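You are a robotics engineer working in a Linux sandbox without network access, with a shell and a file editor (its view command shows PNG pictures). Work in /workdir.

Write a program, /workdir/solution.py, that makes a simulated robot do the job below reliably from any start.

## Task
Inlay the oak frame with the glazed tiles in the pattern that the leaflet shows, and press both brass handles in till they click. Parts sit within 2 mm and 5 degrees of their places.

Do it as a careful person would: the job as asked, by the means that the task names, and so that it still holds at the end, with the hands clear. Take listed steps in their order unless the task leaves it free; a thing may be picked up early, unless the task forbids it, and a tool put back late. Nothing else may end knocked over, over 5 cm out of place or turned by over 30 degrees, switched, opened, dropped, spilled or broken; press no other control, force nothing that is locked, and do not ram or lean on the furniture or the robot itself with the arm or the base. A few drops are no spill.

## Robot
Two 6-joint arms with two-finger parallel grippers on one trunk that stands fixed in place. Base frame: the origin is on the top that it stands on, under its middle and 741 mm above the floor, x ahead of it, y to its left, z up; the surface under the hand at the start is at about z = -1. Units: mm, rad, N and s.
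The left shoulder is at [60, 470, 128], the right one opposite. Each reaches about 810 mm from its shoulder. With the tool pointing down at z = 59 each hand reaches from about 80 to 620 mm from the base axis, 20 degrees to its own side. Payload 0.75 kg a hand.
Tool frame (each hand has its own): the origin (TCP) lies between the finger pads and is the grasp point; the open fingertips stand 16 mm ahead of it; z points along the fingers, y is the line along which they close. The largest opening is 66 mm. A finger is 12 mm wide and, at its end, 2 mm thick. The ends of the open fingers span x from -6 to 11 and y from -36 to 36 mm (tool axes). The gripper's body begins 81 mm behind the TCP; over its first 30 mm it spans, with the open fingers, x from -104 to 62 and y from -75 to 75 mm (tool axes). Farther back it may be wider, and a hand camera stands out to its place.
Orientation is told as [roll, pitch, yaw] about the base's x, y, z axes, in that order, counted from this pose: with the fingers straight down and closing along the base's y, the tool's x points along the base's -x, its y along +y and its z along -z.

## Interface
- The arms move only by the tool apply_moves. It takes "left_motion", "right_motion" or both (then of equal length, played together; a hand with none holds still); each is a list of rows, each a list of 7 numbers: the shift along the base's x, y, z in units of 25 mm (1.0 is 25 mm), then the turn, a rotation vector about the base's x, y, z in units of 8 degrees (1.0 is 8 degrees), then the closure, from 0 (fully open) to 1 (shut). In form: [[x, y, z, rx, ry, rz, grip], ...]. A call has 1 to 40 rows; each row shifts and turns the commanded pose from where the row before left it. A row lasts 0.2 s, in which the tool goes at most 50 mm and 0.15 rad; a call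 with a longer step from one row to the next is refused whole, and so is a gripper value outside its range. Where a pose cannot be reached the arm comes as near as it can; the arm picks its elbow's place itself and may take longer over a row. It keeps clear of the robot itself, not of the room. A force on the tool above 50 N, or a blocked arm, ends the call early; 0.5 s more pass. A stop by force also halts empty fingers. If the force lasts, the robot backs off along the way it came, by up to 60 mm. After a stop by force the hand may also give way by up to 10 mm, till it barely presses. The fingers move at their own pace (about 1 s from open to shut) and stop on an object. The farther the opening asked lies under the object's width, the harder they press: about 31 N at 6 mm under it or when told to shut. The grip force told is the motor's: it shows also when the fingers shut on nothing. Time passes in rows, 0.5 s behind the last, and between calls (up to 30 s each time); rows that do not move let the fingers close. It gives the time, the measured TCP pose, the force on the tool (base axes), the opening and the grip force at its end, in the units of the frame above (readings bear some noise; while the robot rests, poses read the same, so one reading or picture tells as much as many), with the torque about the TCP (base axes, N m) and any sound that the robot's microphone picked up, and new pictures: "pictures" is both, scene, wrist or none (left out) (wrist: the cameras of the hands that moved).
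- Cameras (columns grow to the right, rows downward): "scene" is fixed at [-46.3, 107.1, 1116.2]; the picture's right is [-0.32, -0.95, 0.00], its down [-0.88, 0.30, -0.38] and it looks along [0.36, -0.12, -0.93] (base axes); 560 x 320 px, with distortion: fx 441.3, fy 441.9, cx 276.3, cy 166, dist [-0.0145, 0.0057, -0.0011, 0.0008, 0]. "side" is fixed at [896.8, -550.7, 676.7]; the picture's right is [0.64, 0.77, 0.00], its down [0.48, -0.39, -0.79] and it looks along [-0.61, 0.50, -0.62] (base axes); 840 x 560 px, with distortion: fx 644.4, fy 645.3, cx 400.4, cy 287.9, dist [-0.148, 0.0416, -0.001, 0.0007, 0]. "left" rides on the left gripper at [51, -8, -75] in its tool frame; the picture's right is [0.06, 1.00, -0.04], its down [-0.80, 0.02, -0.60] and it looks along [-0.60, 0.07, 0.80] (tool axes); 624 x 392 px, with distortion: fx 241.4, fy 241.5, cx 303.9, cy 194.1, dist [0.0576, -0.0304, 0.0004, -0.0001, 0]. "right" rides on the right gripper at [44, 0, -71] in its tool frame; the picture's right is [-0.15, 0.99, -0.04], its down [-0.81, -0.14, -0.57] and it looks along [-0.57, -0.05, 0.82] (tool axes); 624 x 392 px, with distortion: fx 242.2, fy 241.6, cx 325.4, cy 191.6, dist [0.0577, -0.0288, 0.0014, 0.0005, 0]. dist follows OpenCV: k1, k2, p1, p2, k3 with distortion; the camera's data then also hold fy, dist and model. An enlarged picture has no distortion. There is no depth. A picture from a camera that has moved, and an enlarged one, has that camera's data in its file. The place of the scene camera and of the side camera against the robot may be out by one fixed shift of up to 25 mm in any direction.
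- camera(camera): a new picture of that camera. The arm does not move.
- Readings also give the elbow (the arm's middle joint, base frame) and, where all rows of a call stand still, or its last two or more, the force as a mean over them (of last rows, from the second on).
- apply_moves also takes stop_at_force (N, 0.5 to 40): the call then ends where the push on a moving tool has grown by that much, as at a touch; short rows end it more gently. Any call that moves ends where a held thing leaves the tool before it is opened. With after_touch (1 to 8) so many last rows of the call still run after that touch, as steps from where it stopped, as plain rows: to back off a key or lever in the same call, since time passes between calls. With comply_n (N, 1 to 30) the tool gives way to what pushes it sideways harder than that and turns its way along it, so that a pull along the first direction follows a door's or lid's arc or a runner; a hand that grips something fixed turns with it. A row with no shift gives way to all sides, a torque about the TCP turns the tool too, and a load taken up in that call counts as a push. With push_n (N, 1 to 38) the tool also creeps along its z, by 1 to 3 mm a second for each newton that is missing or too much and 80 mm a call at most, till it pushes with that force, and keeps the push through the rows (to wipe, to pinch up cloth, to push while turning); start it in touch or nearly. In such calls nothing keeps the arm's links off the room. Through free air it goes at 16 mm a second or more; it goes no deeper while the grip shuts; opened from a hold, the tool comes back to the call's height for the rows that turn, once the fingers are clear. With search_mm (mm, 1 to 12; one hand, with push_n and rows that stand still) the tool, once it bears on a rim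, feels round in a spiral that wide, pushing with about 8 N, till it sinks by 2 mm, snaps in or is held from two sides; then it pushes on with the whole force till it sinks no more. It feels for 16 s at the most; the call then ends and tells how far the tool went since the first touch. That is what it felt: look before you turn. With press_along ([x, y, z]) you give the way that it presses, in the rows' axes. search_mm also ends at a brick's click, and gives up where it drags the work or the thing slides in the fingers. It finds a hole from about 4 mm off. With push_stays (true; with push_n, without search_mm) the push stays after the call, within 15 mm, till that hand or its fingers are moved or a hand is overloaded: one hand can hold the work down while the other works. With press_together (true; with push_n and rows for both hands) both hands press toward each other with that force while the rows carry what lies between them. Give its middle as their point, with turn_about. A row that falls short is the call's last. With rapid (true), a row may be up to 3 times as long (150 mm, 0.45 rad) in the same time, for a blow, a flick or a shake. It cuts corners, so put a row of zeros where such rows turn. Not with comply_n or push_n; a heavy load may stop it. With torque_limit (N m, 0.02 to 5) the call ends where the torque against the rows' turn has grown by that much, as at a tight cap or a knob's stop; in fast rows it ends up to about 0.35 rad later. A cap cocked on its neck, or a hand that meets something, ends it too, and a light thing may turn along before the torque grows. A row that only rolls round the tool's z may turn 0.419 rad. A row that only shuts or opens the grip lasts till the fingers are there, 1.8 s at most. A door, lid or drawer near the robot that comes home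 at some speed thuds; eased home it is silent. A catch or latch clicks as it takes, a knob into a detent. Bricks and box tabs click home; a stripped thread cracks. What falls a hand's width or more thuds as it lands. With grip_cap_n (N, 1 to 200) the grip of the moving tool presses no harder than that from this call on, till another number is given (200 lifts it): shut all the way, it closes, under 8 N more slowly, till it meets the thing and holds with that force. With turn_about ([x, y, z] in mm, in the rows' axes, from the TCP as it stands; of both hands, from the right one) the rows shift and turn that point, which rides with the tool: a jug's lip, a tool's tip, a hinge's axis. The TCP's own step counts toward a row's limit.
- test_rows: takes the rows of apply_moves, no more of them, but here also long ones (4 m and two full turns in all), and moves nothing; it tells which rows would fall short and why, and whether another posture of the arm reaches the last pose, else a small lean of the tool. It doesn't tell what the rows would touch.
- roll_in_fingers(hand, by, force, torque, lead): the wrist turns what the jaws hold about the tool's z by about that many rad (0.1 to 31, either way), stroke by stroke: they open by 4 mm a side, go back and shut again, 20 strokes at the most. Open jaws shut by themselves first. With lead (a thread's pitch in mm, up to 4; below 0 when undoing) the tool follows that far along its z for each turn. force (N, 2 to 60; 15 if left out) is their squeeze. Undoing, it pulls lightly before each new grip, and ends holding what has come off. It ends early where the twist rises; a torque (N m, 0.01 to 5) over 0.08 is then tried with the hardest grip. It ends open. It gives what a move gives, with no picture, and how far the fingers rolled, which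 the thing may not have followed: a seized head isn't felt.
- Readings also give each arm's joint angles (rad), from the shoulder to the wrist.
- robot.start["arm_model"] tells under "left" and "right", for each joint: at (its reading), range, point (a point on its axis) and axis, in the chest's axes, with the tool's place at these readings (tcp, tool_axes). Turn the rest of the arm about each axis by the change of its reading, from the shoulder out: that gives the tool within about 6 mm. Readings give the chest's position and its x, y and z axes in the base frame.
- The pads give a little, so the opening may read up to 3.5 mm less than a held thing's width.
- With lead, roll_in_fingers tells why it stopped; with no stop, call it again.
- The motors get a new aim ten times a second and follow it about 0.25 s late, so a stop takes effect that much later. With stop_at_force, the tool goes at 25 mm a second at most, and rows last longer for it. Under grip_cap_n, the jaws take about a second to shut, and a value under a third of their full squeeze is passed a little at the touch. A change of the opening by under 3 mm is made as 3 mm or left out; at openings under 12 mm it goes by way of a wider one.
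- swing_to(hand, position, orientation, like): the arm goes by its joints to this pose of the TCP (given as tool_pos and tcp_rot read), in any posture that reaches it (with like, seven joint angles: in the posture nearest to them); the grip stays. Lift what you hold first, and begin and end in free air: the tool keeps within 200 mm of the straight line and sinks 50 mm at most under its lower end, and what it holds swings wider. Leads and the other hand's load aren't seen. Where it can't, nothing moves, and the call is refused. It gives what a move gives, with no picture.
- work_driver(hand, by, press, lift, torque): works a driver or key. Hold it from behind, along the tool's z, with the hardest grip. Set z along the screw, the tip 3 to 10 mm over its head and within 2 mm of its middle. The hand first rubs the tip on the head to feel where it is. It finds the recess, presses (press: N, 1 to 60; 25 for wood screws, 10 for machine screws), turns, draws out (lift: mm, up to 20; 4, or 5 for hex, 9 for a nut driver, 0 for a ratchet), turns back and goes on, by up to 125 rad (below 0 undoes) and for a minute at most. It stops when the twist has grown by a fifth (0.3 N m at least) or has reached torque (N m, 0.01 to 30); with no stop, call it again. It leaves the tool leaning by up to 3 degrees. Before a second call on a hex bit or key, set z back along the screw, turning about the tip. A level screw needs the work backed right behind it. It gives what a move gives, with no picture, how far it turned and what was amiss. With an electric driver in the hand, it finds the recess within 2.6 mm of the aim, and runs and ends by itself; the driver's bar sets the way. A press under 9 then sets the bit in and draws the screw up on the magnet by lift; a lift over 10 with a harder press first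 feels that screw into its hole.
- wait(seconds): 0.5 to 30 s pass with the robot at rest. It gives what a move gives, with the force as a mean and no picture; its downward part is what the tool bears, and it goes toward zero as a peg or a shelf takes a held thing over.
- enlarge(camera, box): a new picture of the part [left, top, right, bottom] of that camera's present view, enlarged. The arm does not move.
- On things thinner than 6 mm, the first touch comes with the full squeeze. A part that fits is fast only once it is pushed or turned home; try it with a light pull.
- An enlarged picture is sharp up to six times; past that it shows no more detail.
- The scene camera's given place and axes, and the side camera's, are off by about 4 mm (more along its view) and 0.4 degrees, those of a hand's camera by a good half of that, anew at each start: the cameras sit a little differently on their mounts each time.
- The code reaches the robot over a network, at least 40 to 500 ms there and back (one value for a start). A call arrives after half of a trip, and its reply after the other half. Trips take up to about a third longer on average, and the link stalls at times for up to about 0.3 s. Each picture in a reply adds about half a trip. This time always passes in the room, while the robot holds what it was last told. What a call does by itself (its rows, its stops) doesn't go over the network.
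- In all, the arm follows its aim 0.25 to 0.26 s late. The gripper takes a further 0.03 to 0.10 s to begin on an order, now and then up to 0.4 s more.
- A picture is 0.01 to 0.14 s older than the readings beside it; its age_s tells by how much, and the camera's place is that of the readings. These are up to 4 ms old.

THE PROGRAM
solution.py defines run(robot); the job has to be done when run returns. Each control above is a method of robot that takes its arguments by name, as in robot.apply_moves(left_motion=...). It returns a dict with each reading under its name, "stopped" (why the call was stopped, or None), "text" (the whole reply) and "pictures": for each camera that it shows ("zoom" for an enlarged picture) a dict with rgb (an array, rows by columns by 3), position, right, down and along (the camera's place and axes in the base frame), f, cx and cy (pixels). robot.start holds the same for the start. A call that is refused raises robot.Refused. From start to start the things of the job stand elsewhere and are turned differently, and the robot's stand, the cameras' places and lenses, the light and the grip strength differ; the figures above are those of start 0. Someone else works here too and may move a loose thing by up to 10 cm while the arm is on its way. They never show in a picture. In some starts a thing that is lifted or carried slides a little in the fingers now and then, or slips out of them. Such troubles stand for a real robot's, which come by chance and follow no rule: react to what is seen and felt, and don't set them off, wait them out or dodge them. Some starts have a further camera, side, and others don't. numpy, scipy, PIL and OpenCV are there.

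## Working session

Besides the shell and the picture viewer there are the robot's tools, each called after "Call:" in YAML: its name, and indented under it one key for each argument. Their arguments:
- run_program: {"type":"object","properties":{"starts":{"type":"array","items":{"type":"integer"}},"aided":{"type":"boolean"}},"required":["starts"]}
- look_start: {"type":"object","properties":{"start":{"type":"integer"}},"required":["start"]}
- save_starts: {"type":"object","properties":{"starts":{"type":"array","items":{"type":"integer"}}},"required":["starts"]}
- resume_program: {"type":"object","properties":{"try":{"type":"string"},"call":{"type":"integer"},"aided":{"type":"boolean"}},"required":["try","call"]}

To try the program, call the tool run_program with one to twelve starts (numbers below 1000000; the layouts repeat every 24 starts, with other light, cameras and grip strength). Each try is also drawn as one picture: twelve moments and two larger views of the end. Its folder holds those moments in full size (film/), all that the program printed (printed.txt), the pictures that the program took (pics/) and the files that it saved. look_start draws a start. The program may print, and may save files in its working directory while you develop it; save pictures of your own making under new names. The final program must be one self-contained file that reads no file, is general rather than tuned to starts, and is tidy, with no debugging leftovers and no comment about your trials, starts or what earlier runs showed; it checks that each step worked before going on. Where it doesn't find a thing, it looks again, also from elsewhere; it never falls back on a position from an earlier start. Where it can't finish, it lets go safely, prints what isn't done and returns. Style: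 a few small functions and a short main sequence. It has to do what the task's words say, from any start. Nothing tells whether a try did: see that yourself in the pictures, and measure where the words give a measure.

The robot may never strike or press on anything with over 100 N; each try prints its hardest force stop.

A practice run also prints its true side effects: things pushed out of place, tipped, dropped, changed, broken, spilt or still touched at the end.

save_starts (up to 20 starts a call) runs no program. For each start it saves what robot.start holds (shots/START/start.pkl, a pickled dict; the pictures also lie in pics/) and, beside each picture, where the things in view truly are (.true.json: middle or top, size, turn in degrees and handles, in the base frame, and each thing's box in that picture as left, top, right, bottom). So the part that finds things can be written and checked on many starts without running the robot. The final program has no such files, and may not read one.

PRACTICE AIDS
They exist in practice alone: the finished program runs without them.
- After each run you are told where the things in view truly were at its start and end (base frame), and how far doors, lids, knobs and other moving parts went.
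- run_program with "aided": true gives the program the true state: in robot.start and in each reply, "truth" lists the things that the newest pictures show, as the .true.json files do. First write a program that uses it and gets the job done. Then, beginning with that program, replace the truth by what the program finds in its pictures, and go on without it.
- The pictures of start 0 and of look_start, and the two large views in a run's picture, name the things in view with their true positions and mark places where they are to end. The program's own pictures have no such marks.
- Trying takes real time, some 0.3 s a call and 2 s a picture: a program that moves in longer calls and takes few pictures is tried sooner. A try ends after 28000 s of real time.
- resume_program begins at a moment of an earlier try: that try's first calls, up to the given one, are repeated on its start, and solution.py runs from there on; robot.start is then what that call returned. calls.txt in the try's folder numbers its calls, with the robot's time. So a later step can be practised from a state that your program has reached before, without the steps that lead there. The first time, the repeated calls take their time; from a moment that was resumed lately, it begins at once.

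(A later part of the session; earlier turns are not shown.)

View /workdir/tmp/ends030.png

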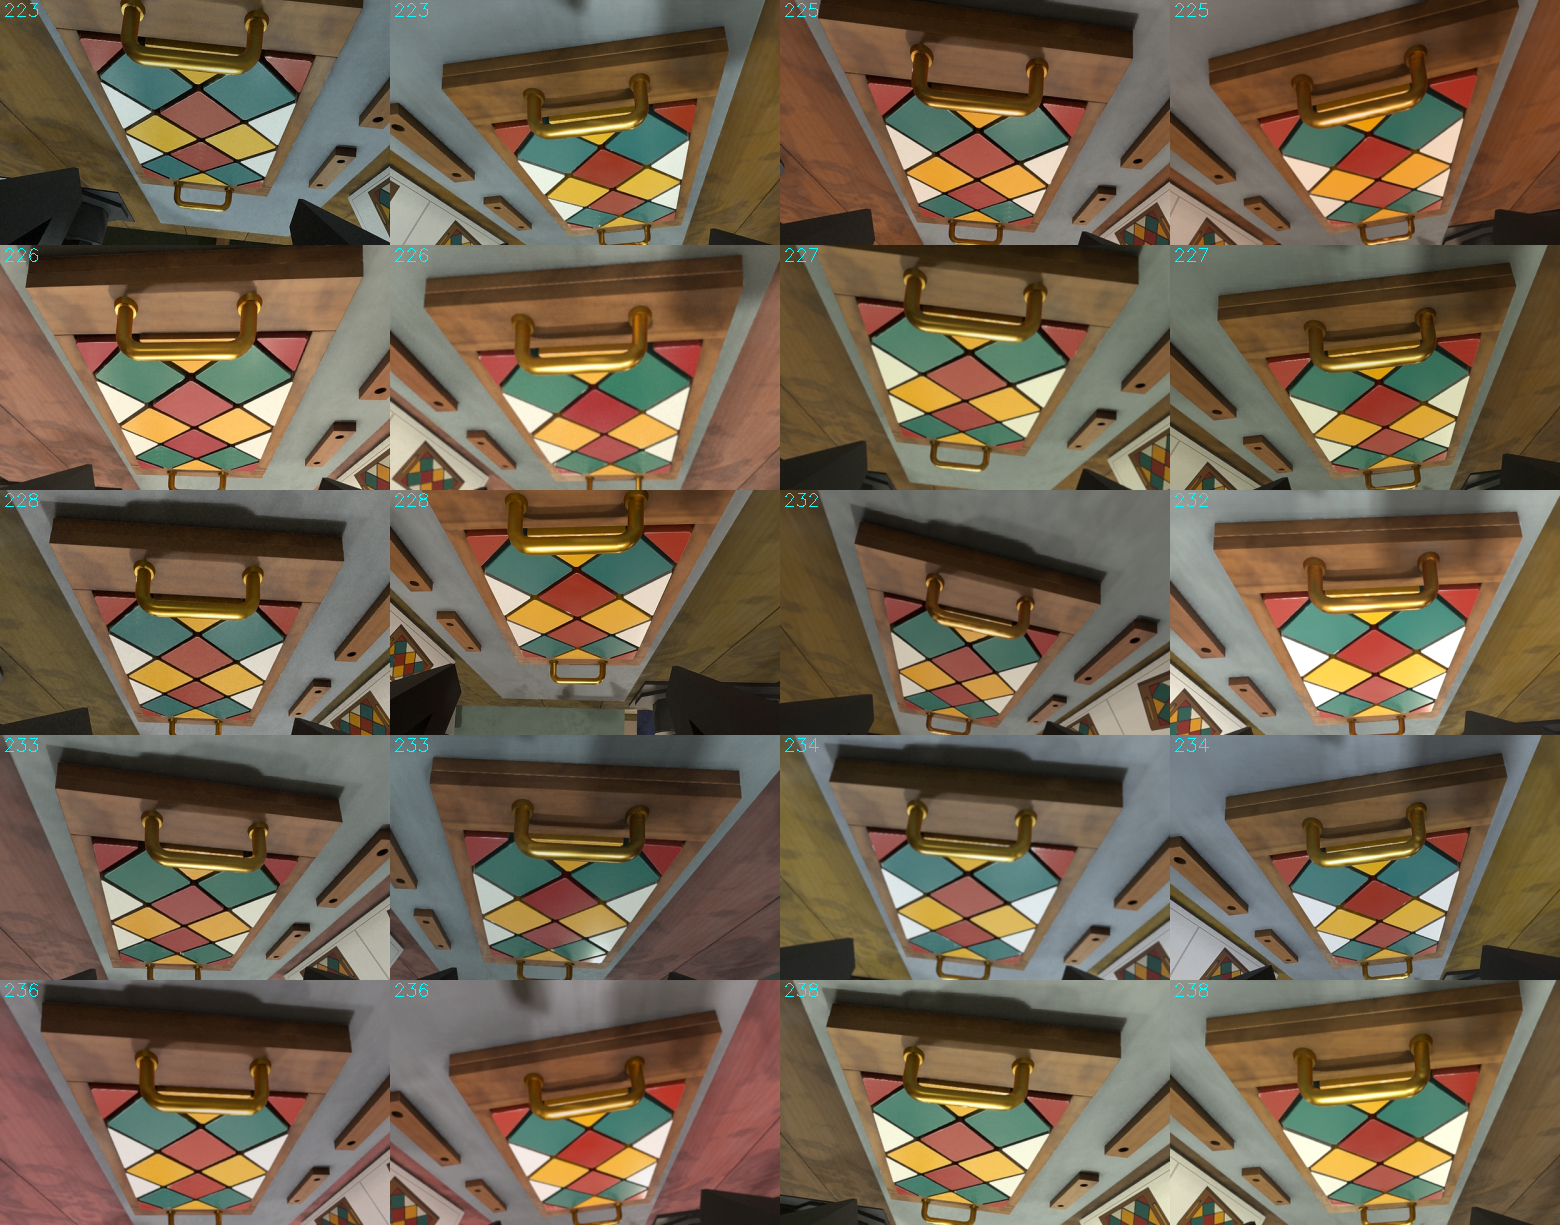

